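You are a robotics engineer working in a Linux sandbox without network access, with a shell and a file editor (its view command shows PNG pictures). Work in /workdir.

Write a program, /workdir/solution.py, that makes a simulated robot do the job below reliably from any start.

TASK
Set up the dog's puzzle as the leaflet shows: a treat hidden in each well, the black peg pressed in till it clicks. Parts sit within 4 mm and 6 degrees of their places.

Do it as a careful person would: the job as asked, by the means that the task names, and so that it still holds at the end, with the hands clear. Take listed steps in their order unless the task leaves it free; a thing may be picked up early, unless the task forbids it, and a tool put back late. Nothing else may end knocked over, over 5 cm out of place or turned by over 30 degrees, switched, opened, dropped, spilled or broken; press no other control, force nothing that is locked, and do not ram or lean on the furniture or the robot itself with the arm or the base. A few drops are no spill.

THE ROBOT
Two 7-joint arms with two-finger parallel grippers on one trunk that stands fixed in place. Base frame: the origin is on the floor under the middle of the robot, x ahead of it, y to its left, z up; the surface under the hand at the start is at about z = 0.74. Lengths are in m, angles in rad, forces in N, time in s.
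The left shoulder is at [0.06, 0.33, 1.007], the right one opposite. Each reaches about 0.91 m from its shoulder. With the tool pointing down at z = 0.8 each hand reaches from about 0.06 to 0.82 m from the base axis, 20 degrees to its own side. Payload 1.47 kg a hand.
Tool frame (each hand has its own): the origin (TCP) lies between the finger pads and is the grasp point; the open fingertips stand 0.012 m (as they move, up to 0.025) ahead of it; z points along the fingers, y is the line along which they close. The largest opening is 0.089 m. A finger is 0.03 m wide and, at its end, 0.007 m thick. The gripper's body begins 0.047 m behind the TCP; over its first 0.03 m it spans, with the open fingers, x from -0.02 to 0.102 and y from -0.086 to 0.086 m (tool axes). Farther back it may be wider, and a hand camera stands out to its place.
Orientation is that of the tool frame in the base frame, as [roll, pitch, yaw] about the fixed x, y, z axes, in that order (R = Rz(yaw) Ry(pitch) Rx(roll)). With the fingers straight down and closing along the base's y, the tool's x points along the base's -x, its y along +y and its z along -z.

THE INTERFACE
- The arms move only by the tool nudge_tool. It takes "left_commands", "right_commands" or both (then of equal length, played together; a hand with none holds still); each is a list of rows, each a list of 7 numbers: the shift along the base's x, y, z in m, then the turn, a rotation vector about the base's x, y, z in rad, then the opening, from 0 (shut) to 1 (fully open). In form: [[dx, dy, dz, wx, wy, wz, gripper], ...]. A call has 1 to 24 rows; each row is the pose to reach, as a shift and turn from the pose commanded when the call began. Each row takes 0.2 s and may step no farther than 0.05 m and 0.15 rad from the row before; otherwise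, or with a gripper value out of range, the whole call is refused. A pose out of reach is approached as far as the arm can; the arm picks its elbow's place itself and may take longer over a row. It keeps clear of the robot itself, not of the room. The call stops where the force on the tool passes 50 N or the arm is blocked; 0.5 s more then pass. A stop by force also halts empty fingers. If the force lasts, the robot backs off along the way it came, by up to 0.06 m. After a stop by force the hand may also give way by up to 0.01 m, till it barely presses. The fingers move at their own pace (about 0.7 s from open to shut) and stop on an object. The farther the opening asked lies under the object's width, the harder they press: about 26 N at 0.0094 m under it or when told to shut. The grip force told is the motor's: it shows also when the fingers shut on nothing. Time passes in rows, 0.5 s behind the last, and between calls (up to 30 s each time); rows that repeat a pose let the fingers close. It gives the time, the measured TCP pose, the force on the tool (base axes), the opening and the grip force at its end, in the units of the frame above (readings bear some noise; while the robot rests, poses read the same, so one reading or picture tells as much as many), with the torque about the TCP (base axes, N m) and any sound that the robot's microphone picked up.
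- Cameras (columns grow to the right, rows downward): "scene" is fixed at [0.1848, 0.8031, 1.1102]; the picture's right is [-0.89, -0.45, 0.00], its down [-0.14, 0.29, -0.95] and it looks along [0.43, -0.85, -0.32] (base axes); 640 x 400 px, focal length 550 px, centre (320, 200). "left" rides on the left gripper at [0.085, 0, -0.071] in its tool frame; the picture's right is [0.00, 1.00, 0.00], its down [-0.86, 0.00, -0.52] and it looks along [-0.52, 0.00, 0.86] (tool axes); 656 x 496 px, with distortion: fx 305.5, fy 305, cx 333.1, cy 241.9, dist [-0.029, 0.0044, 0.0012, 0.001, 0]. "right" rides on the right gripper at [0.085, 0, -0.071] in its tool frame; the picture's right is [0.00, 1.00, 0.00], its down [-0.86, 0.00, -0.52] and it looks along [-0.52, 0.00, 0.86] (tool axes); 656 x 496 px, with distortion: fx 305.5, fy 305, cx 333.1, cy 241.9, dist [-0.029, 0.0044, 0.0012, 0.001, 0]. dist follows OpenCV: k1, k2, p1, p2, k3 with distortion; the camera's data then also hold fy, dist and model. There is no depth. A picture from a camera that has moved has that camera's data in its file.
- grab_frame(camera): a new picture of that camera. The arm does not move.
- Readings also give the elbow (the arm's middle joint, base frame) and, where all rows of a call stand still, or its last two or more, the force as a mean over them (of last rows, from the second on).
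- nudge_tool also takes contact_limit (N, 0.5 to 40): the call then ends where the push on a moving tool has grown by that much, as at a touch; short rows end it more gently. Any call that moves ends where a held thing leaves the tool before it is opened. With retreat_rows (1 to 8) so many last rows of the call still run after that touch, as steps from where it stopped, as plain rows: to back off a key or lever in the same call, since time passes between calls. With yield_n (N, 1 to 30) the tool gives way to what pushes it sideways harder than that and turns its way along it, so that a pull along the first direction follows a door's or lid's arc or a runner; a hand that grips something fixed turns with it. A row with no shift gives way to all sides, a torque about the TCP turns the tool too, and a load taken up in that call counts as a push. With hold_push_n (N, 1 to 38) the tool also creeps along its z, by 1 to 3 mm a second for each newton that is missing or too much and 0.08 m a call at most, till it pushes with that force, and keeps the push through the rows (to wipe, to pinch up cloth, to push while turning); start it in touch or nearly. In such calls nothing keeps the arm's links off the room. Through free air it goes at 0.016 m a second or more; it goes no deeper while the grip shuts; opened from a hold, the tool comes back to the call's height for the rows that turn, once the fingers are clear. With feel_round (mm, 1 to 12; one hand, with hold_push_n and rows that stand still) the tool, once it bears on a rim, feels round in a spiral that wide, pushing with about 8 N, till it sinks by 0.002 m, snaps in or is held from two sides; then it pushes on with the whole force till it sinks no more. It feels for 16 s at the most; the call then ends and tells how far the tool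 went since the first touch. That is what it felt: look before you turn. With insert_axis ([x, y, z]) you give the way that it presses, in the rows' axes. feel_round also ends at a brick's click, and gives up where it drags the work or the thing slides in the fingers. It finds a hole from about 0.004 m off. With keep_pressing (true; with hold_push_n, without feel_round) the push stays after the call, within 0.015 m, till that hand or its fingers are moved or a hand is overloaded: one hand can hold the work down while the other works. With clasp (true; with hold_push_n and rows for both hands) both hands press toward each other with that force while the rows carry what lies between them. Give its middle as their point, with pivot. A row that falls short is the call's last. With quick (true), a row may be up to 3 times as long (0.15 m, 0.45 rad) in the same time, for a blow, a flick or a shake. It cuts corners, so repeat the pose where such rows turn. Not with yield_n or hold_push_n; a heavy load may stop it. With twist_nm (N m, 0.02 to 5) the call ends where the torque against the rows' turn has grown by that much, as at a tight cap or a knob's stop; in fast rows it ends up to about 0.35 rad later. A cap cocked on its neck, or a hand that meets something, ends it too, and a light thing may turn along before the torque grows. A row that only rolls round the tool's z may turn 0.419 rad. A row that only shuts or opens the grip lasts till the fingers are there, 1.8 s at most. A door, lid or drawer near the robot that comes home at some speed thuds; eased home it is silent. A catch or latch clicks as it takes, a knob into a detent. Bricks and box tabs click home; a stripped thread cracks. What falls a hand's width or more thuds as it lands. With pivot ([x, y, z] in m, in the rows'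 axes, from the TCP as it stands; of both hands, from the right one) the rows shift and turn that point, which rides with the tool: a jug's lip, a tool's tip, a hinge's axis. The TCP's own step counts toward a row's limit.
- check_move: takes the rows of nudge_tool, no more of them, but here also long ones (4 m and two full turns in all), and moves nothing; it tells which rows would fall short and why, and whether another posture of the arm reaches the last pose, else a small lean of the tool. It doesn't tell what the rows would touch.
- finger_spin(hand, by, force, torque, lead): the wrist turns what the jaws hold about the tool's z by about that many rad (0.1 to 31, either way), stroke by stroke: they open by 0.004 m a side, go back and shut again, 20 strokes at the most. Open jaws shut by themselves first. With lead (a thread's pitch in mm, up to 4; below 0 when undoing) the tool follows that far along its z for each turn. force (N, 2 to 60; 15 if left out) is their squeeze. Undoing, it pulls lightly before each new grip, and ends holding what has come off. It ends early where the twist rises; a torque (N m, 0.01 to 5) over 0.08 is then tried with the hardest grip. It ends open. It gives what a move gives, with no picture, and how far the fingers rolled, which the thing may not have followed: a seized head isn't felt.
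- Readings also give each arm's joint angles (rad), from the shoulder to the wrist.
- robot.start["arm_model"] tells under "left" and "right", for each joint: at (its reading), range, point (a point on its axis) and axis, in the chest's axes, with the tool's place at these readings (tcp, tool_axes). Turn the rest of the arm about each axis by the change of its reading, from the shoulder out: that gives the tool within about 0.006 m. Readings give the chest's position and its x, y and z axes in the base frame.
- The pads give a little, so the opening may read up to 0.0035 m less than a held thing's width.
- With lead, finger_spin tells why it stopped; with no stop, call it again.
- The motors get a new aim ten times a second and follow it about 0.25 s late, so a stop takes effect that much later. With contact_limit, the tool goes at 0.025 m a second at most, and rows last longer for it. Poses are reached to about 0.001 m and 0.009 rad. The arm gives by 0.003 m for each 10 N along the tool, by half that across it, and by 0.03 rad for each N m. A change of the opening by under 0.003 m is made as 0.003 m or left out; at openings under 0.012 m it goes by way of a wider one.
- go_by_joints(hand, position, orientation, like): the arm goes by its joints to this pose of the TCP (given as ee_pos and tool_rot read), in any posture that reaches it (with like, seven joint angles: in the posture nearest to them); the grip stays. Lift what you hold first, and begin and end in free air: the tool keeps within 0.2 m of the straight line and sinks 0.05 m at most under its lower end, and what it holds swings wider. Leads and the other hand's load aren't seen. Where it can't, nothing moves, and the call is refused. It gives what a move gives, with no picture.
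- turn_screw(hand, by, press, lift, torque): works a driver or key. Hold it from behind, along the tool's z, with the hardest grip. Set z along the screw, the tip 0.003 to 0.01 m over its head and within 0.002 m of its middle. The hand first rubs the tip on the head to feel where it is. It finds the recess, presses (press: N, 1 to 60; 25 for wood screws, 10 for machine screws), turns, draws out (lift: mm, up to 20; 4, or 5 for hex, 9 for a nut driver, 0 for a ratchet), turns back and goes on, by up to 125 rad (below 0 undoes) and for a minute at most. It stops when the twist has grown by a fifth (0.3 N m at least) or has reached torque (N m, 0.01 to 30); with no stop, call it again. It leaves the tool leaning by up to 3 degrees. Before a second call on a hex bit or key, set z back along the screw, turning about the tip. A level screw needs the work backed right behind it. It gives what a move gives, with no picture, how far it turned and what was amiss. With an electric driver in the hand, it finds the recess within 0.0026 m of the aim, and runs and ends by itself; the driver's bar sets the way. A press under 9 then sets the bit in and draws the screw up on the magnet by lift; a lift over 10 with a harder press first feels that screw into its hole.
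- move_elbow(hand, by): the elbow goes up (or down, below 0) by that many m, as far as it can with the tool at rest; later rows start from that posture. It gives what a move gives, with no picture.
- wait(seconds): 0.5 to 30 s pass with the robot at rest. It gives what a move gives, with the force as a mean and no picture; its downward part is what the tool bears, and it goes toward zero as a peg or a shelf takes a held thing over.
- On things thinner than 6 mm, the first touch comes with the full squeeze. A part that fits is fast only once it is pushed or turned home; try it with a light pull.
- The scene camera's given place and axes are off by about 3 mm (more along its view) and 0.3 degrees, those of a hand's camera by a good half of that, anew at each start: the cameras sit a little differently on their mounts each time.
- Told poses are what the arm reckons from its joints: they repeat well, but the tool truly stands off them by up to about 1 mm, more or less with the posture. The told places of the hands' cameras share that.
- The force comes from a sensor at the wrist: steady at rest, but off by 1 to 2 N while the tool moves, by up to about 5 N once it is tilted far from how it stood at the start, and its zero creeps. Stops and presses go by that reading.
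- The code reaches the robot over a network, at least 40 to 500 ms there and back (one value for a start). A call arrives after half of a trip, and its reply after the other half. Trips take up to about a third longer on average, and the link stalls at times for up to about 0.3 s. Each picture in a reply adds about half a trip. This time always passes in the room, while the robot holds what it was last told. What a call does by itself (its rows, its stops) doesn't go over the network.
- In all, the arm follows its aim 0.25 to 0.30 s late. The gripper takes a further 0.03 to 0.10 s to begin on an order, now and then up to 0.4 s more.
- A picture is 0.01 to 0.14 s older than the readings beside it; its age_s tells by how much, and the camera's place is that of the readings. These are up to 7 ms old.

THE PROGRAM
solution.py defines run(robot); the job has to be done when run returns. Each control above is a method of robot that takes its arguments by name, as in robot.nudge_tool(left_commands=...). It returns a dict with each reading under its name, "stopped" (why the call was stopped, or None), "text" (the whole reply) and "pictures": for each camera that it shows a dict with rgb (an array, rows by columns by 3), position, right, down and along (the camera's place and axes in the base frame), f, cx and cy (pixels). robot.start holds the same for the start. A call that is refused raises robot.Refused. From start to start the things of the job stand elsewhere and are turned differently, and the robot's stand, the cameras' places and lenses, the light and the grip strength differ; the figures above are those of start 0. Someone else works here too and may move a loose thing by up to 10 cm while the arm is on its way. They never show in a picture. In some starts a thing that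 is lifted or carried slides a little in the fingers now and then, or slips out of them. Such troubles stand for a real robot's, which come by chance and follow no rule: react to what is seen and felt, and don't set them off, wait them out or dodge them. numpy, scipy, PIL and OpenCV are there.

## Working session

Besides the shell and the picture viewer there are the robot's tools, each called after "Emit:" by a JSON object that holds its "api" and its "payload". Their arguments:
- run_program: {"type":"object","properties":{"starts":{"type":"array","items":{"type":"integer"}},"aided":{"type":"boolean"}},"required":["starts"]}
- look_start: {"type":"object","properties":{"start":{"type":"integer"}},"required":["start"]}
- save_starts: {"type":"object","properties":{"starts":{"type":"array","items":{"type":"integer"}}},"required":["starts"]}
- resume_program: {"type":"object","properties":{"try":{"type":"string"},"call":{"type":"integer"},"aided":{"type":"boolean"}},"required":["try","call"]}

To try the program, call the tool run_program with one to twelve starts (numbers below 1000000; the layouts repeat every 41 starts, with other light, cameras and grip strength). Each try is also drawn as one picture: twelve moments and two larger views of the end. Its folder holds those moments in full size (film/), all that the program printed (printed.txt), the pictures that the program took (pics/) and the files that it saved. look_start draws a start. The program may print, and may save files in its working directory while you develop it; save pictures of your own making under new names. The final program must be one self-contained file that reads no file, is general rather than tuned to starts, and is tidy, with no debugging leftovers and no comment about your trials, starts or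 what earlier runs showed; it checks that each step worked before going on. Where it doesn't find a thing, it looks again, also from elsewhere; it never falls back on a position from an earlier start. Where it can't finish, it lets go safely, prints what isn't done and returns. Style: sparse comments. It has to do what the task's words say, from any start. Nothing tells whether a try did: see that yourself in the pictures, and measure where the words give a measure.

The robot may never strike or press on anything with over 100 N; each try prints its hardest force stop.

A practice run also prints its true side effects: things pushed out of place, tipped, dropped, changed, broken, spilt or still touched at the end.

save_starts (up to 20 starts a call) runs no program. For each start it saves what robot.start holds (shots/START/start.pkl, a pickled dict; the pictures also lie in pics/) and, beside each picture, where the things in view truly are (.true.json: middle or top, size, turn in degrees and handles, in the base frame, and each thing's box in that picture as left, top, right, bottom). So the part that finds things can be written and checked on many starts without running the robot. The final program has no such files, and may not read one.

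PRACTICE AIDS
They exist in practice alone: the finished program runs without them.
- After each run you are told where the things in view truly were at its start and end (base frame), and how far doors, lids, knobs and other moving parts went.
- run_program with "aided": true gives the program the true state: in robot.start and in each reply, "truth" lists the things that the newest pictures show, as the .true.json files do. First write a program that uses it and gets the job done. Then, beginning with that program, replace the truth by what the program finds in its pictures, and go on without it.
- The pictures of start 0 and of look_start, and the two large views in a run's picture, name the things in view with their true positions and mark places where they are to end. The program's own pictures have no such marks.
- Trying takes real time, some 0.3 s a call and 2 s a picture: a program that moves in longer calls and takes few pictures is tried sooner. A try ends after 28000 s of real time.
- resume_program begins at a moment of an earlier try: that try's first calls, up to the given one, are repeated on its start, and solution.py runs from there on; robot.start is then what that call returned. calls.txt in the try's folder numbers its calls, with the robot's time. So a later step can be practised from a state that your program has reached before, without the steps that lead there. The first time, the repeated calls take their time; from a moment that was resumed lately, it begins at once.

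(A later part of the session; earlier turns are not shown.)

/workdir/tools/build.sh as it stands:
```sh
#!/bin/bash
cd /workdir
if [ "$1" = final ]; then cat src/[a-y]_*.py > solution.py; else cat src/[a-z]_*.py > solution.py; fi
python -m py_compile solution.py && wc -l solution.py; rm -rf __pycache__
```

View /workdir/view/a.png

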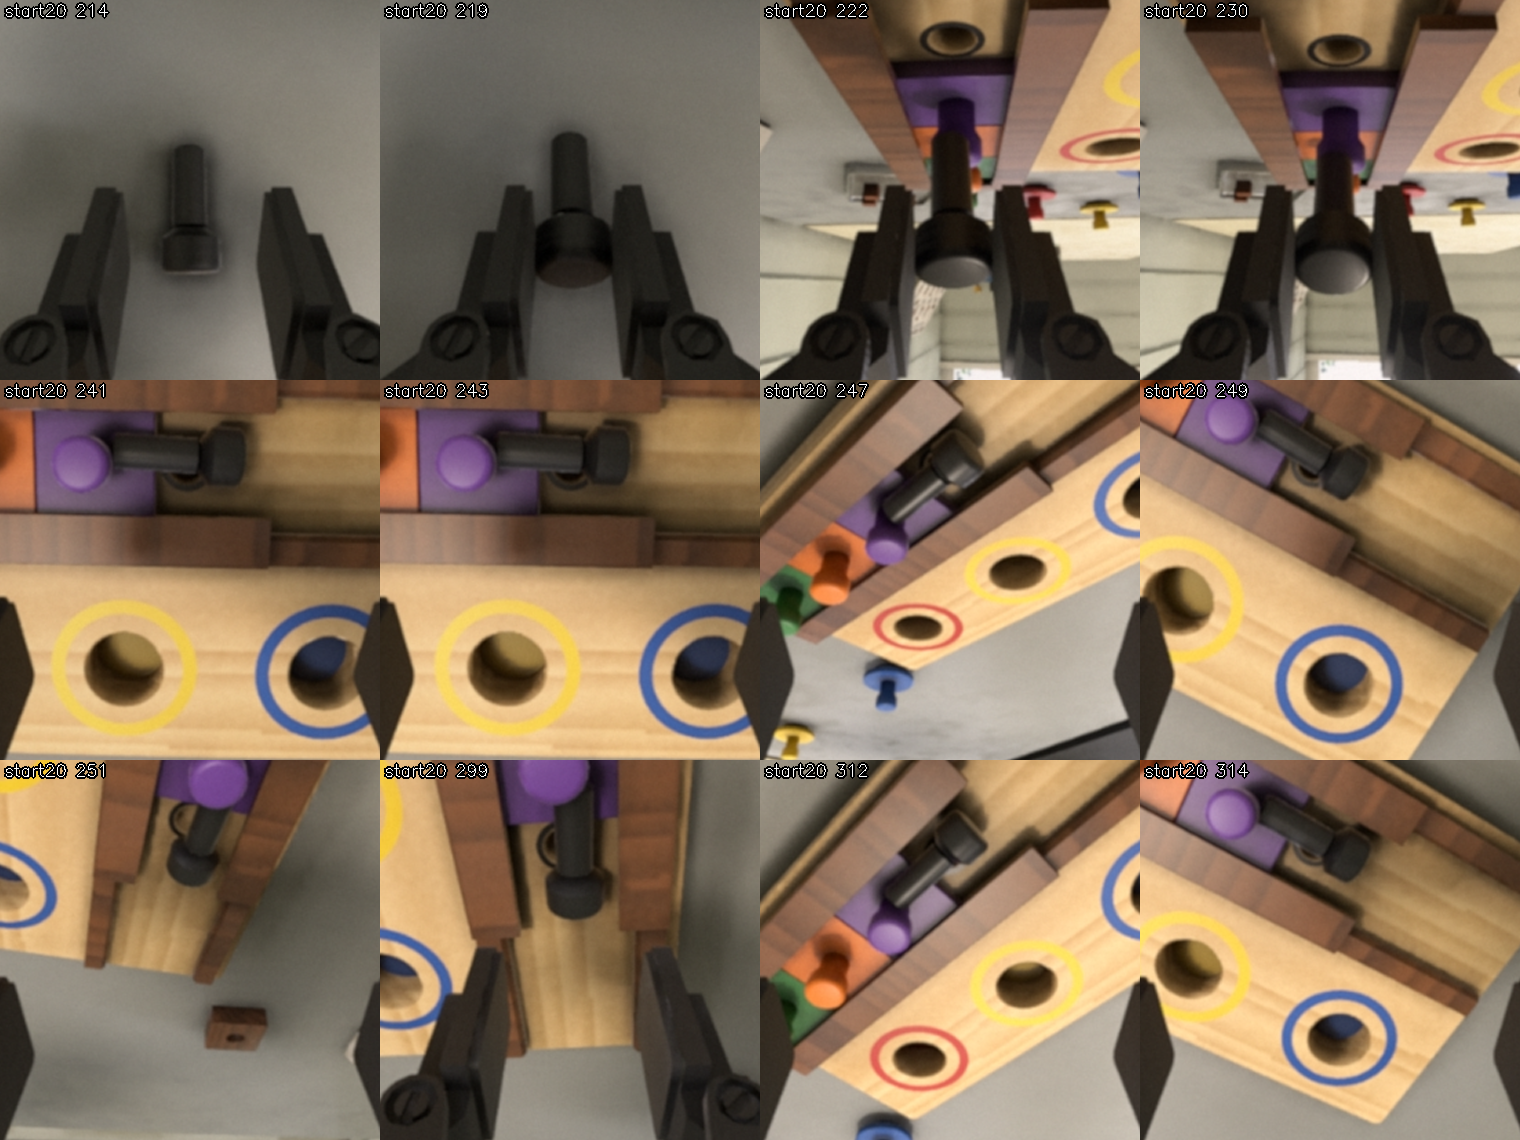

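```bash
cd /workdir; tools/build.sh; cd runs/023_start24; ls pics | grep png | tr '\n' ' '; grep -c . calls.txt
```

```text
1860 solution.py
000_left.png 000_right.png 000_scene.png 010_right.png 013_right.png 015_right.png 018_right.png 022_right.png 026_left.png 028_left.png 031_left.png 033_left.png 036_left.png 038_left.png 044_right.png 048_left.png 056_left.png 065_left.png 068_left.png 075_left.png 082_left.png 085_left.png 092_left.png 099_left.png 103_right.png 110_right.png 117_right.png 129_right.png 131_right.png 143_right.png 145_right.png 152_right.png 159_right.png 170_right.png 172_right.png 179_right.png 186_right.png 197_right.png 199_right.png 204_right.png 209_right.png 211_right.png 213_right.png 215_right.png 218_right.png 221_left.png 223_left.png 225_left.png 228_left.png 232_right.png 234_right.png 237_right.png 240_right.png 245_right.png 247_right.png 254_right.png 259_left.png 261_left.png 263_left.png 266_left.png 268_left.png 270_left.png 275_left.png 278_left.png 288_left.png 295_left.png 302_left.png 308_left.png 310_left.png 316_left.png 324_left.png 326_left.png 332_left.png 339_left.png 341_left.png 347_left.png 356_left.png 358_left.png 364_left.png 370_left.png 373_left.png 380_left.png 385_left.png 387_left.png 389_left.png 391_left.png 393_left.png 396_left.png 398_left.png 400_left.png 402_left.png 404_left.png 407_left.png 409_left.png 411_left.png 414_left.png 417_left.png 419_left.png 422_right.png 424_right.png 427_right.png 430_left.png 433_left.png 435_left.png 437_left.png 439_left.png 441_left.png 444_left.png 447_right.png 451_left.png 454_left.png 456_left.png 458_left.png 460_left.png 463_right.png 465_right.png 467_right.png 470_left.png 473_left.png 475_left.png 477_left.png 482_right.png 485_left.png 487_left.png 489_left.png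 491_left.png 493_left.png 497_right.png 499_right.png 501_right.png 504_left.png 506_left.png 508_left.png 510_left.png 513_right.png 516_left.png 518_left.png 521_left.png 523_left.png 525_left.png 529_right.png 531_right.png 535_left.png 537_left.png 539_left.png 544_right.png 548_left.png 550_left.png 552_left.png 554_left.png 556_left.png 558_left.png 560_left.png 564_right.png 568_left.png 570_left.png 572_left.png 574_left.png 576_left.png 579_right.png 581_right.png 583_right.png 587_left.png 589_left.png 591_left.png 594_left.png 598_right.png 602_left.png 604_left.png 606_left.png 608_left.png 610_left.png 613_right.png 615_right.png 617_right.png 622_left.png 624_left.png 626_left.png 628_left.png 632_right.png 635_left.png 637_left.png 641_right.png 643_right.png 645_right.png 649_left.png 652_left.png 654_left.png 656_left.png 659_right.png 662_left.png 664_left.png 666_left.png 668_left.png 670_left.png 674_right.png 676_right.png 678_right.png 682_left.png 684_left.png 686_left.png 688_left.png 692_right.png 632
```

Emit:
{"api": "run_program", "payload": {"starts": [20,24,26,25], "aided": true}}

```text
start 20: the program ran to its end; ended at 552 s after 290 calls; force stops 0; side effects: none; picture: runs/024_start20/film.png
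truly, at the start (base frame, m): puzzle board middle [0.598, -0.054, 0.763], turned -97.0 degrees; dog treat middle [0.761, 0.287, 0.752], turned -129.0 degrees; dog treat middle [0.743, 0.246, 0.752], turned -122.0 degrees; dog treat middle [0.725, 0.205, 0.752], turned -115.0 degrees; dog treat middle [0.804, 0.269, 0.752], turned -108.0 degrees; dog treat middle [0.785, 0.227, 0.752], turned -101.0 degrees; dog treat middle [0.767, 0.186, 0.752], turned -94.0 degrees; blue lid middle [0.507, 0.181, 0.759], turned 121.0 degrees; red lid middle [0.607, 0.285, 0.759], turned -42.0 degrees; yellow lid middle [0.517, 0.398, 0.759], turned 143.0 degrees; orange slider middle [0.727, -0.502, 0.757], turned -19.0 degrees; purple slider middle [0.487, -0.394, 0.757], turned -54.0 degrees; green slider middle [0.637, -0.431, 0.757], turned -53.0 degrees; locking peg middle [0.748, -0.276, 0.75], turned -74.0 degrees; cup lid middle [0.597, 0.807, 0.747], turned -90.0 degrees
truly, at the end (base frame, m): puzzle board middle [0.598, -0.054, 0.763], turned -98.0 degrees; blue lid middle [0.536, -0.141, 0.784], turned 93.0 degrees; red lid middle [0.561, 0.047, 0.784], turned -65.0 degrees; yellow lid middle [0.549, -0.047, 0.784], turned 88.0 degrees; orange slider middle [0.65, 0.001, 0.789], turned 83.0 degrees; purple slider middle [0.645, -0.049, 0.789], turned -97.0 degrees; green slider middle [0.657, 0.05, 0.789], turned -97.0 degrees; locking peg middle [0.639, -0.087, 0.773], turned -32.0 degrees; peg block middle [0.707, -0.323, 0.749], turned -90.0 degrees
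#230 Trying again: the blue lid is not where it was
#290 The puzzle is set up.
#290 real 1342 cpu 63

start 24: the program ran to its end; ended at 1239 s after 598 calls; force stops 0; side effects: none; picture: runs/024_start24/film.png
truly, at the start (base frame, m): puzzle board middle [0.499, -0.03, 0.763], turned 12.0 degrees; dog treat middle [0.67, 0.311, 0.752], turned -122.0 degrees; dog treat middle [0.656, 0.268, 0.752], turned -115.0 degrees; dog treat middle [0.643, 0.225, 0.752], turned -108.0 degrees; dog treat middle [0.714, 0.297, 0.752], turned -101.0 degrees; dog treat middle [0.7, 0.254, 0.752], turned -94.0 degrees; dog treat middle [0.687, 0.211, 0.752], turned -87.0 degrees; blue lid middle [0.799, 0.284, 0.759], turned -29.0 degrees; red lid middle [0.812, 0.38, 0.759], turned -126.0 degrees; yellow lid middle [0.673, 0.409, 0.759], turned -71.0 degrees; orange slider middle [0.791, -0.398, 0.757], turned -87.0 degrees; purple slider middle [0.746, -0.184, 0.757], turned -41.0 degrees; green slider middle [0.616, -0.317, 0.757], turned 11.0 degrees; locking peg middle [0.633, -0.407, 0.75], turned 6.0 degrees; treat dish middle [0.678, 0.261, 0.746], turned -107.0 degrees; peg block middle [0.707, -0.273, 0.749], turned -90.0 degrees
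truly, at the end (base frame, m): puzzle board middle [0.499, -0.03, 0.763], turned 12.0 degrees; blue lid middle [0.602, -0.059, 0.784], turned -53.0 degrees; red lid middle [0.417, -0.099, 0.784], turned 148.0 degrees; yellow lid middle [0.51, -0.079, 0.784], turned -131.0 degrees; orange slider middle [0.431, 0.003, 0.789], turned 12.0 degrees; purple slider middle [0.482, 0.013, 0.789], turned 12.0 degrees; green slider middle [0.382, -0.008, 0.789], turned 12.0 degrees; locking peg middle [0.517, 0.019, 0.773], turned 6.0 degrees
#122 Trying again: the orange slider slipped out of the fingers
#182 Trying again: the peg has shifted
#350 Trying again: the purple slider was not found
#389 Trying again: the purple slider was not found
#429 Trying again: the purple slider was not found
#462 Trying again: the purple slider was not found
#494 Trying again: the purple slider was not found
#531 Trying again: the purple slider was not found
#564 Trying again: the purple slider was not found
#597 Trying again: the purple slider was not found
#597 Stopped: too many setbacks
#598 Not done: purple slider
#598 real 2811 cpu 140

start 26: the program ran to its end; ended at 598 s after 299 calls; force stops 0; side effects: none; picture: runs/024_start26/film.png
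truly, at the start (base frame, m): puzzle board middle [0.589, -0.044, 0.763], turned 105.0 degrees; dog treat middle [0.706, 0.27, 0.752], turned -111.0 degrees; dog treat middle [0.701, 0.225, 0.752], turned -104.0 degrees; dog treat middle [0.696, 0.18, 0.752], turned -97.0 degrees; dog treat middle [0.751, 0.265, 0.752], turned -90.0 degrees; dog treat middle [0.747, 0.22, 0.752], turned -83.0 degrees; dog treat middle [0.742, 0.175, 0.752], turned -76.0 degrees; blue lid middle [0.484, 0.195, 0.759], turned 77.0 degrees; red lid middle [0.567, 0.222, 0.759], turned -73.0 degrees; yellow lid middle [0.622, 0.358, 0.759], turned 120.0 degrees; orange slider middle [0.595, -0.29, 0.757], turned -31.0 degrees; purple slider middle [0.482, -0.288, 0.757], turned -169.0 degrees; green slider middle [0.779, -0.427, 0.757], turned 71.0 degrees; locking peg middle [0.676, -0.264, 0.75], turned -148.0 degrees; peg block middle [0.707, -0.323, 0.749], turned -90.0 degrees
truly, at the end (base frame, m): puzzle board middle [0.589, -0.044, 0.763], turned 106.0 degrees; blue lid middle [0.611, 0.06, 0.784], turned 63.0 degrees; red lid middle [0.663, -0.122, 0.784], turned -28.0 degrees; yellow lid middle [0.636, -0.031, 0.784], turned 90.0 degrees; orange slider middle [0.561, -0.113, 0.789], turned -75.0 degrees; purple slider middle [0.547, -0.064, 0.789], turned -75.0 degrees; green slider middle [0.575, -0.162, 0.789], turned 105.0 degrees; locking peg middle [0.538, -0.03, 0.773], turned -90.0 degrees; peg block middle [0.707, -0.323, 0.749], turned -90.0 degrees
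#66 Trying again: the fingers did not get down to the treat
#76 Trying again: there is no way to bring the treat
#174 Trying again: the peg slipped out of the fingers
#299 The puzzle is set up.
#299 real 1390 cpu 76

start 25: the program ran to its end; ended at 528 s after 282 calls; force stops 0; side effects: none; picture: runs/024_start25/film.png
truly, at the start (base frame, m): puzzle board middle [0.705, -0.096, 0.763], turned -91.0 degrees; dog treat middle [0.71, 0.282, 0.752], turned -83.0 degrees; dog treat middle [0.727, 0.24, 0.752], turned -76.0 degrees; dog treat middle [0.743, 0.198, 0.752], turned -69.0 degrees; dog treat middle [0.753, 0.299, 0.752], turned -62.0 degrees; dog treat middle [0.769, 0.257, 0.752], turned -55.0 degrees; dog treat middle [0.786, 0.215, 0.752], turned -48.0 degrees; blue lid middle [0.549, -0.02, 0.759], turned -57.0 degrees; red lid middle [0.496, 0.296, 0.759], turned 74.0 degrees; yellow lid middle [0.523, 0.217, 0.759], turned 90.0 degrees; orange slider middle [0.743, -0.525, 0.757], turned 91.0 degrees; purple slider middle [0.477, -0.436, 0.757], turned 70.0 degrees; green slider middle [0.533, -0.279, 0.757], turned 74.0 degrees; locking peg middle [0.573, -0.466, 0.75], turned -120.0 degrees; treat dish middle [0.748, 0.248, 0.746], turned -68.0 degrees
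truly, at the end (base frame, m): puzzle board middle [0.705, -0.096, 0.763], turned -91.0 degrees; blue lid middle [0.653, -0.19, 0.784], turned -72.0 degrees; red lid middle [0.656, 0.0, 0.784], turned 33.0 degrees; yellow lid middle [0.656, -0.095, 0.784], turned 45.0 degrees; orange slider middle [0.751, -0.037, 0.789], turned 88.0 degrees; purple slider middle [0.75, -0.088, 0.789], turned 88.0 degrees; green slider middle [0.753, 0.013, 0.789], turned 89.0 degrees; locking peg middle [0.749, -0.125, 0.773], turned -146.0 degrees; peg block middle [0.707, -0.323, 0.749], turned -90.0 degrees
#209 Trying again: the treat is not where it was
#282 The puzzle is set up.
#282 real 1211 cpu 62
```

```bash
cd /workdir; ls; ls tools src old; wc -l src/*.py; ls tries 2>/dev/null | tail -20
```

```text
old
pics
runs
shots
solution.py
src
start0
tools
view
old:
solution_ctx8.py
solution_run016.py
solution_v7.py
src1
src2
src3
src4
src5
src6
src7

src:
a_model.py
b_vision.py
c_search.py
d_arm.py
e_places.py
f_scene.py
g_motion.py
h_job.py
z_dev.py

tools:
base.py
build.sh
bystanders.py
caltest.py
cam.py
dims.py
ed.py
kin.py
lay.py
lg.sh
pegset.py
plantest.py
pv.py
raw.py
runs.py
shapefit.py
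show.py
sim.py
spottest.py
strayset.py
t1.py
t10.py
t11.py
t12.py
t13.py
t14.py
t15.py
t16.py
t17.py
t18.py
t19.py
t2.py
t20.py
t21.py
t22.py
t23.py
t24.py
t25.py
t26.py
t27.py
t28.py
t29.py
t3.py
t30.py
t31.py
t32.py
t4.py
t5.py
t6.py
t7.py
t8.py
t9.py
vis.py
wellset.py
why.py
  170 src/a_model.py
  201 src/b_vision.py
  186 src/c_search.py
  230 src/d_arm.py
  132 src/e_places.py
  211 src/f_scene.py
  149 src/g_motion.py
  467 src/h_job.py
  114 src/z_dev.py
 1860 total
```

```bash
cd /workdir; cat src/a_model.py src/b_vision.py
```

```text
"""Sets up the dog puzzle in the leaflet's order: treats, sliders, peg, treats, lids."""
import copy

import cv2
import numpy as np
from scipy.ndimage import gaussian_filter
from scipy.spatial import Delaunay
from scipy.spatial.transform import Rotation

MM = 0.001
PI = np.pi
UP = np.array([0.0, 0.0, 1.0])
TABLE_Z = 0.74
CAMERA = np.array([0.085, 0.0, -0.071])
CAMERA_PITCH = 0.544


class Trouble(Exception):
    """A step did not work out."""


# ---------------------------------------------------------------- geometry

def frame(p=(0, 0, 0), w=(0, 0, 0)):
    T = np.eye(4)
    T[:3, :3] = cv2.Rodrigues(np.array(w, float))[0]
    T[:3, 3] = p
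    return T


def apply(T, P):
    return np.asarray(P) @ T[:3, :3].T + T[:3, 3]


def inverse(T):
    return np.linalg.inv(T)


def wrap(angle, period=2 * PI):
    return (angle + period / 2) % period - period / 2


def heading(v):
    return np.arctan2(v[..., 1], v[..., 0])


def norm(v):
    return np.linalg.norm(v, axis=-1)


def lean(T):
    return np.arccos(np.clip(T[2, 2], -1, 1))


def levelled(T):
    return frame((T[0, 3], T[1, 3], TABLE_Z), UP * heading(T[:3, 0]))


def tool_axes(pose):
    """Axes of a pose (x, y, z, yaw, tilt, roll): the camera faces yaw, the fingers swing to it by tilt."""
    (c, ct, cr), (s, st, sr) = (np.moveaxis(f(pose[..., 3:, None]), -2, 0) for f in (np.cos, np.sin))
    ahead, left = np.concatenate([ct, 0 * ct, st], -1), np.concatenate([-sr * st, -cr, sr * ct], -1)
    return np.stack([c * ahead - s * left, s * ahead + c * left, np.concatenate([cr * st, -sr, -cr * ct], -1)], -2)


def tool_frame(pose):
    T = frame(pose[:3])
    T[:3, :3] = tool_axes(np.asarray(pose))
    return T


# ---------------------------------------------------------------- shapes, as convex pieces given in mm

def lathe(*profile, at=(0, 0), sides=36):
    a = np.arange(sides) * 2 * PI / sides
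    return MM * np.vstack([np.c_[at[0] + r * np.cos(a), at[1] + r * np.sin(a), 0 * a + z] for r, z in profile])


def box(xs, ys, zs, cuts=2):
    return MM * np.array([(x, y, z) for x in np.linspace(*xs, cuts) for y in ys for z in zs], float)


def grid(xs, ys, zs, counts):
    axes = [np.linspace(*span, n) for span, n in zip((xs, ys, zs), counts)]
    return MM * np.stack(np.meshgrid(*axes, indexing="ij"), -1).reshape(-1, 3)


def plate(half_x, half_y, corner, zs):
    a = np.arange(4)[:, None] * PI / 2 + np.linspace(0, PI / 2, 4)
    middles = np.array([(1, 1), (-1, 1), (-1, -1), (1, -1)]) * (half_x - corner, half_y - corner)
    rim = (middles[:, None] + corner * np.stack([np.cos(a), np.sin(a)], -1)).reshape(-1, 2)
    return MM * np.vstack([np.c_[rim, np.full(len(rim), z)] for z in zs])


def fingertip(opening):
    """How far the fingertips stand ahead of the TCP; they swing on 55 mm links."""
    return np.sqrt(0.055 ** 2 - (opening / 2 - 0.009) ** 2) - 0.030


def finger_pieces(opening):
    w, t = opening / 2 / MM, fingertip(opening) / MM
    one = [box((-15, 15), (w, w + 7), (t - 34, t)),
           box((-10, 10), (w + 1, w + 14), (t - 55, t - 13)),
           np.vstack([box((-15, 15), (w + 4, w + 20), (t - 55, t - 39)), box((-15, 15), (10, 28), (-80, -76))]),
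           np.vstack([box((-8, 8), (w + 15, w + 38), (t - 60, t - 52)), box((-8, 8), (27, 43), (-95, -85))])]
    return one + [piece * (1, -1, 1) for piece in one]


FLOOR = 32
CHANNEL_Y = 45
CHANNEL_WELLS = {"green": (-110, CHANNEL_Y), "orange": (-59, CHANNEL_Y), "purple": (-8, CHANNEL_Y)}
ROUND_WELLS = {"blue": (95, -50), "yellow": (0, -50), "red": (-95, -50)}
WELLS = {**CHANNEL_WELLS, **ROUND_WELLS}
PEG_HOLE = (27.4, CHANNEL_Y)
PEG_LOOSE, PEG_HOME, PEG_LENGTH = 17, 7, 52
PEG_LEAN = 1.44
DISH_FLOOR = 4
WELL_FLOOR = 7
TREAT_HEIGHT = 16
BAY = (105, CHANNEL_Y)
SLAB = np.vstack([plate(150, 95, 5, (0, FLOOR)), box((-140, 140), (-95, 95), (0, FLOOR), 15)])
RAILS = [box((-147, 145), (3, 16), (FLOOR, 41), 15), box((-147, 145), (74, 87), (FLOOR, 41), 15),
         box((-147, 60), (3, 24), (41, 46), 11), box((-147, 60), (66, 87), (41, 46), 11),
         box((-147, -136.5), (3, 87), (FLOOR, 46))]

SHAPES = {
    "board": [SLAB] + RAILS,
    "slider": [plate(25, 28, 4.5, (0, 7)), lathe((7.7, 7), (7.7, 20)),
               lathe((7.7, 20), (10.4, 24), (10.4, 32), (8.3, 34))],
    "lid": [lathe((16.5, 0), (16.5, 7)), lathe((26, 7), (26, 12)), lathe((8, 12), (8, 25)),
            lathe((8, 25), (10.5, 29), (10.5, 37), (9, 39))],
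    "peg": [lathe((5, 0), (6.5, 1.7), (6.5, 37)), lathe((6.5, 36.5), (11.7, 39), (11.7, 50.7), (10.7, 52))],
    "treat": [np.vstack([plate(6.7, 6.7, 0.2, (0, 16)), plate(8, 8, 1.5, (0.5, 15.5)), plate(8.5, 8.5, 2, (2, 14))])],
    "block": [plate(25, 25, 2, (0, 18))],
    "leaflet": [MM * np.array([(0.5 * s, y, 0.87 * s) for s in np.linspace(0, 300, 9) for y in (-210, 210)])],
}

# Outlines of the board: colour, whether it lies inside (1) or outside (-1), and pieces.
BOARD_OUTLINES = [("timber", 1, SHAPES["board"]), ("brown", 1, RAILS)] + [
    (colour, side, [lathe((r, FLOOR), at=at, sides=60)])
    for colour, at in ROUND_WELLS.items() for side, r in ((1, 34), (-1, 28))]


def ring_pieces(at):
    inner, outer = (lathe((r, FLOOR), at=at, sides=16) for r in (29.5, 34))
    return [np.array([inner[i - 1], inner[i], outer[i], outer[i - 1]]) for i in range(16)]


# Hue and its half range in degrees, least and most saturation.
COLOURS = {"red": (1, 10, 0.38, 2), "orange": (22, 9, 0.66, 2), "yellow": (49, 8, 0.44, 2),
           "green": (124, 36, 0.19, 2), "blue": (221, 20, 0.24, 2), "purple": (278, 34, 0.19, 2),
           "brown": (17, 12, 0.24, 0.72), "timber": (28, 20, 0.19, 0.7)}


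class Thing:
    def __init__(self, name, kind, colour):
        self.name, self.kind, self.colour = name, kind, colour
        self.pieces = SHAPES[kind]
        self.outlines = BOARD_OUTLINES if kind == "board" else [(colour, 1, self.pieces)]
        self.points = np.vstack(self.pieces)
        self.middle = (self.points.min(0) + self.points.max(0)) / 2
        self.T, self.score, self.missing, self.grip = None, 0.0, False, None

    @property
    def centre(self):
        return apply(self.T, self.middle)

    def solid(self, T=None):
        return [apply(self.T if T is None else T, piece) for piece in self.pieces]


# ---------------------------------------------------------------- pictures

def ramp(x, middle, width):
    return np.clip((x - middle) / width + 0.5, 0, 1)


class View:
    """An undistorted hand-camera picture with the table's grey scaled to 1."""

    def __init__(self, picture, tool, opening, mount, grey):
        self.K = np.array([[picture["f"], 0, picture["cx"]],
                           [0, picture.get("fy", picture["f"]), picture["cy"]], [0, 0, 1]])
        rgb = cv2.undistort(picture["rgb"].astype(np.float32), self.K, np.array(picture.get("dist", [0.0] * 5)))
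        self.size = rgb.shape[:2]
        self.tool, self.told = tool, frame(picture["position"])
        self.told[:3, :3] = np.array([picture["right"], picture["down"], picture["along"]]).T
        self.remount(mount)
        self.scale = picture["f"] / (self.T[2, 3] - TABLE_Z)
        self.hidden = self.mask([apply(tool, piece) for piece in finger_pieces(opening)], 4)
        self.hidden[-int(0.1 * self.size[0]):] = True
        self.grey = self.table_grey(rgb) if grey is None else grey
        self.rgb = cv2.GaussianBlur(rgb / self.grey.astype(np.float32), (0, 0), 0.9)
        self.hsv = cv2.cvtColor(self.rgb, cv2.COLOR_RGB2HSV)
        self.wood, self.maps = np.zeros(self.size, bool), {}

    def remount(self, mount):
        self.T = self.told @ frame(mount[:3], mount[3:])
        self.inv = inverse(self.T)

    def without(self, pieces, grow=3):
        """The same picture with the pieces blanked out."""
        view = copy.copy(self)
        view.hidden = self.hidden | self.mask(pieces, grow)
        return view

    def table_grey(self, rgb):
        uv = np.mgrid[4:self.size[1]:6, 4:self.size[0]:6].reshape(2, -1).T
        P = self.on_plane(uv, TABLE_Z)
        uv = uv[(abs(P[:, 0] - 0.53) < 0.3) & (abs(P[:, 1]) < 0.53) & ~self.hidden[uv[:, 1], uv[:, 0]]]
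        seen = rgb[uv[:, 1], uv[:, 0]]
        return np.median(seen[np.ptp(seen, axis=1) < 0.3 * seen.max(1)], axis=0)

    def project(self, P, inv=None):
        Q = apply(self.inv if inv is None else inv, P) @ self.K.T
        return Q[..., :2] / np.maximum(Q[..., 2:], 1e-3)

    def rays(self, uv):
        return (np.c_[np.atleast_2d(uv), np.ones(len(np.atleast_2d(uv)))] @ inverse(self.K).T) @ self.T[:3, :3].T

    def on_plane(self, uv, z):
        d = self.rays(uv)
        return self.T[:3, 3] + d * (z - self.T[2, 3]) / np.minimum(d[:, 2:], -1e-3)

    def hull(self, piece):
        piece = piece[apply(self.inv, piece)[:, 2] > 0.015]
        if len(piece) < 3:
            return piece[:0], np.zeros((0, 2))
        uv = self.project(piece)
        order = cv2.convexHull(uv.astype(np.float32), returnPoints=False).ravel()
        return piece[order], uv[order]

    def mask(self, pieces, grow=0):
        mask = np.zeros(self.size, np.uint8)
        for piece in pieces:
            uv = self.hull(piece)[1]
            if len(uv) > 2:
                corners = np.round(uv * 8).astype(np.int32)
                cv2.fillConvexPoly(mask, corners, 1, cv2.LINE_8, 3)
                if grow:
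                    cv2.polylines(mask, [corners], True, 1, 2 * grow, cv2.LINE_8, 3)
        return mask.astype(bool)

    def colour(self, name):
        if name not in self.maps:
            h, s, v = cv2.split(self.hsv)
            if name == "black":         # against the board, only its lack of colour tells it from shadow
                gloss, body = (np.ones([int(size * self.scale) | 1] * 2) for size in (0.007, 0.035))
                matt = cv2.morphologyEx(v, cv2.MORPH_OPEN, gloss)
                around = cv2.morphologyEx(matt, cv2.MORPH_CLOSE, body) + 0.01
                self.maps[name] = (ramp(-s * v / (v + 0.1), -0.18, 0.12)
                                   * np.where(self.wood, 1, ramp(-matt / around, -0.62, 0.36)))
            elif name == "dark":
                self.maps[name] = ramp(-v, -0.5, 0.5)
            elif name == "paper":
                self.maps[name] = ramp(v, 1.25, 0.4) * ramp(-s, -0.2, 0.1)
            else:
                hue, span, least, most = COLOURS[name]
                if name == "orange":        # gloss pales it, but it stays redder than wood
                    s = np.maximum(s, self.rgb[..., 0] - self.rgb[..., 1] + 0.29)
                self.maps[name] = (ramp(-abs(wrap(h - hue, 360)), -span, 0.5 * span) * ramp(s, least, 0.14)
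                                   * ramp(-s, -most, 0.1) * ramp(v, 0.14, 0.1))
        return self.maps[name]

    def sample(self, image, uv):
        flat = np.asarray(uv, np.float32).reshape(-1, uv.shape[-2], 2)
        out = cv2.remap(image.astype(np.float32, copy=False), flat, None, cv2.INTER_LINEAR)
        return out.reshape(uv.shape[:-1] + image.shape[2:])

    def free(self, uv):
        u, v = np.moveaxis(np.round(uv).astype(int), -1, 0)
        ok = (u > 3) & (v > 3) & (u < self.size[1] - 4) & (v < self.size[0] - 4)
        ok[ok] = ~self.hidden[v[ok], u[ok]]
        return ok

    def outline(self, pieces, spacing):
        """Points on the silhouette of the pieces, and its outward normals in the picture."""
        hulls = [hull for hull in map(self.hull, pieces) if len(hull[0]) > 2]
        sides = []
        for _, uv in hulls:
            edge = np.roll(uv, -1, 0) - uv
            normal = edge[:, ::-1] * (1, -1) / (norm(edge)[:, None] + 1e-9)
            sides.append((normal, (normal * uv).sum(1)))
        points, normals = [np.zeros((0, 3))], [np.zeros((0, 2))]
        for i, (P, _) in enumerate(hulls):
            edge = np.roll(P, -1, 0) - P
            ends = np.cumsum(norm(edge))
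            s = np.arange(spacing / 2, ends[-1], spacing)
            k = np.searchsorted(ends, s)
            Q, n = P[k] + edge[k] * (1 - (ends[k] - s) / norm(edge)[k])[:, None], sides[i][0][k]
            beside = self.project(Q) + 1.5 * n
            keep = np.ones(len(Q), bool)
            for j, (normal, offset) in enumerate(sides):
                if j != i:
                    keep &= (beside @ normal.T - offset).max(1) > 0
            points.append(Q[keep])
            normals.append(n[keep])
        return np.vstack(points), np.vstack(normals)

    def edges(self, thing, T, reach):
        """Rows of model point, normal, matching picture edge and its strength."""
        found = [np.zeros((0, 8))]
        steps = np.arange(-reach - 3, reach + 4)
        spacing = {"board": 2.5, "leaflet": 5}.get(thing.kind, 0.8) * MM
        for colour, side, pieces in thing.outlines:
            P, n = self.outline([apply(T, piece) for piece in pieces], spacing)
            uv = self.project(P)
            keep = self.free(uv)
            P, n, uv = P[keep], n[keep], uv[keep]
            if not len(P):
                continue
            line = uv[:, None] + steps[:, None] * n[:, None]
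            inside, rgb = self.sample(self.colour(colour), line), self.sample(self.rgb, line)
            change = rgb[:, 4:-2] - rgb[:, 2:-4]
            slope = norm(change - 0.8 * change.mean(-1, keepdims=True))
            drop = np.maximum(side * (inside[:, :-6] + inside[:, 1:-5] - inside[:, 5:-1] - inside[:, 6:]) / 2, 0)
            if colour == "black":
                bare = self.sample(self.wood, uv) < 0.5
                slope[bare] = np.maximum(change[bare].mean(-1), 0) / (rgb[bare, 3:-3].mean(-1) + 0.1)
                drop[bare] = np.minimum(2.5 * slope[bare], 1) * ramp(inside[bare, :-6], 0.2, 0.4)
            drop *= self.free(line[:, 3:-3])
            score = slope * drop * np.exp(-0.5 * (steps[3:-3] / reach) ** 2)
            rows, k = np.arange(len(P)), np.clip(score.argmax(1), 1, 2 * reach - 1)
            a, b, c = slope[rows, k - 1], slope[rows, k], slope[rows, k + 1]
            shift = k - reach + np.clip((c - a) / np.maximum(4 * b - 2 * a - 2 * c, 1e-6), -1, 1)
            found.append(np.c_[apply(inverse(T), P), n, uv + shift[:, None] * n, drop[rows, k]])
        return np.vstack(found)

    def misfit(self, edges, T, inv=None):
        return ((self.project(apply(T, edges[:, :3]), inv) - edges[:, 5:7]) * edges[:, 3:5]).sum(1)


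def robust_step(residuals, x, spread, weights, scale):
    """Reweighted Gauss-Newton on pixel residuals, with x held near zero by its spread."""
    free = np.flatnonzero(spread)
    r = residuals(x)
    J = np.stack([(residuals(x + 1e-5 * np.eye(len(x))[i]) - r) / 1e-5 for i in free], 1)
    prior, step = 1 / spread[free] ** 2, np.zeros(len(free))
    for _ in range(3):
        w = 0.25 * weights / (1 + ((r + J @ step) / scale) ** 2)
        step = -np.linalg.solve(J.T @ (J * w[:, None]) + np.diag(prior), J.T @ (w * r) + prior * x[free])
    x = x.copy()
    x[free] += step
    return x


FLAT = (0.02, 0.02, 0.0007, 0, 0, 0.5)
LEVEL = (0.02, 0.02, 0.01, 0, 0, 0.5)
LOOSE = (0.02, 0.02, 0.02, 0.5, 0.5, 0.5)


def fit(thing, T, views, spread=FLAT, reaches=(10, 6, 4, 3), about=None):
    """Refines a pose by its outlines; returns it with the share of them that match."""
    about = frame(apply(T, thing.middle)) if about is None else about
    rest = inverse(about) @ T
    x, spread = np.zeros(6), np.array(spread, float)

    def pose(x):
        return about @ frame(x[:3], x[3:]) @ rest

    def residuals(x):
        return np.concatenate([view.misfit(e, pose(x)) for view, e in zip(views, edges)])

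    for reach in reaches:
        edges = [view.edges(thing, pose(x), reach) for view in views]
        weights = np.concatenate([e[:, 7] for e in edges])
        if len(weights) < 12:
            return T, 0.0
        x = robust_step(residuals, x, spread, weights, reach / 4)
    return pose(x), np.mean((abs(residuals(x)) < 1.5) & (weights > 0.25))
```

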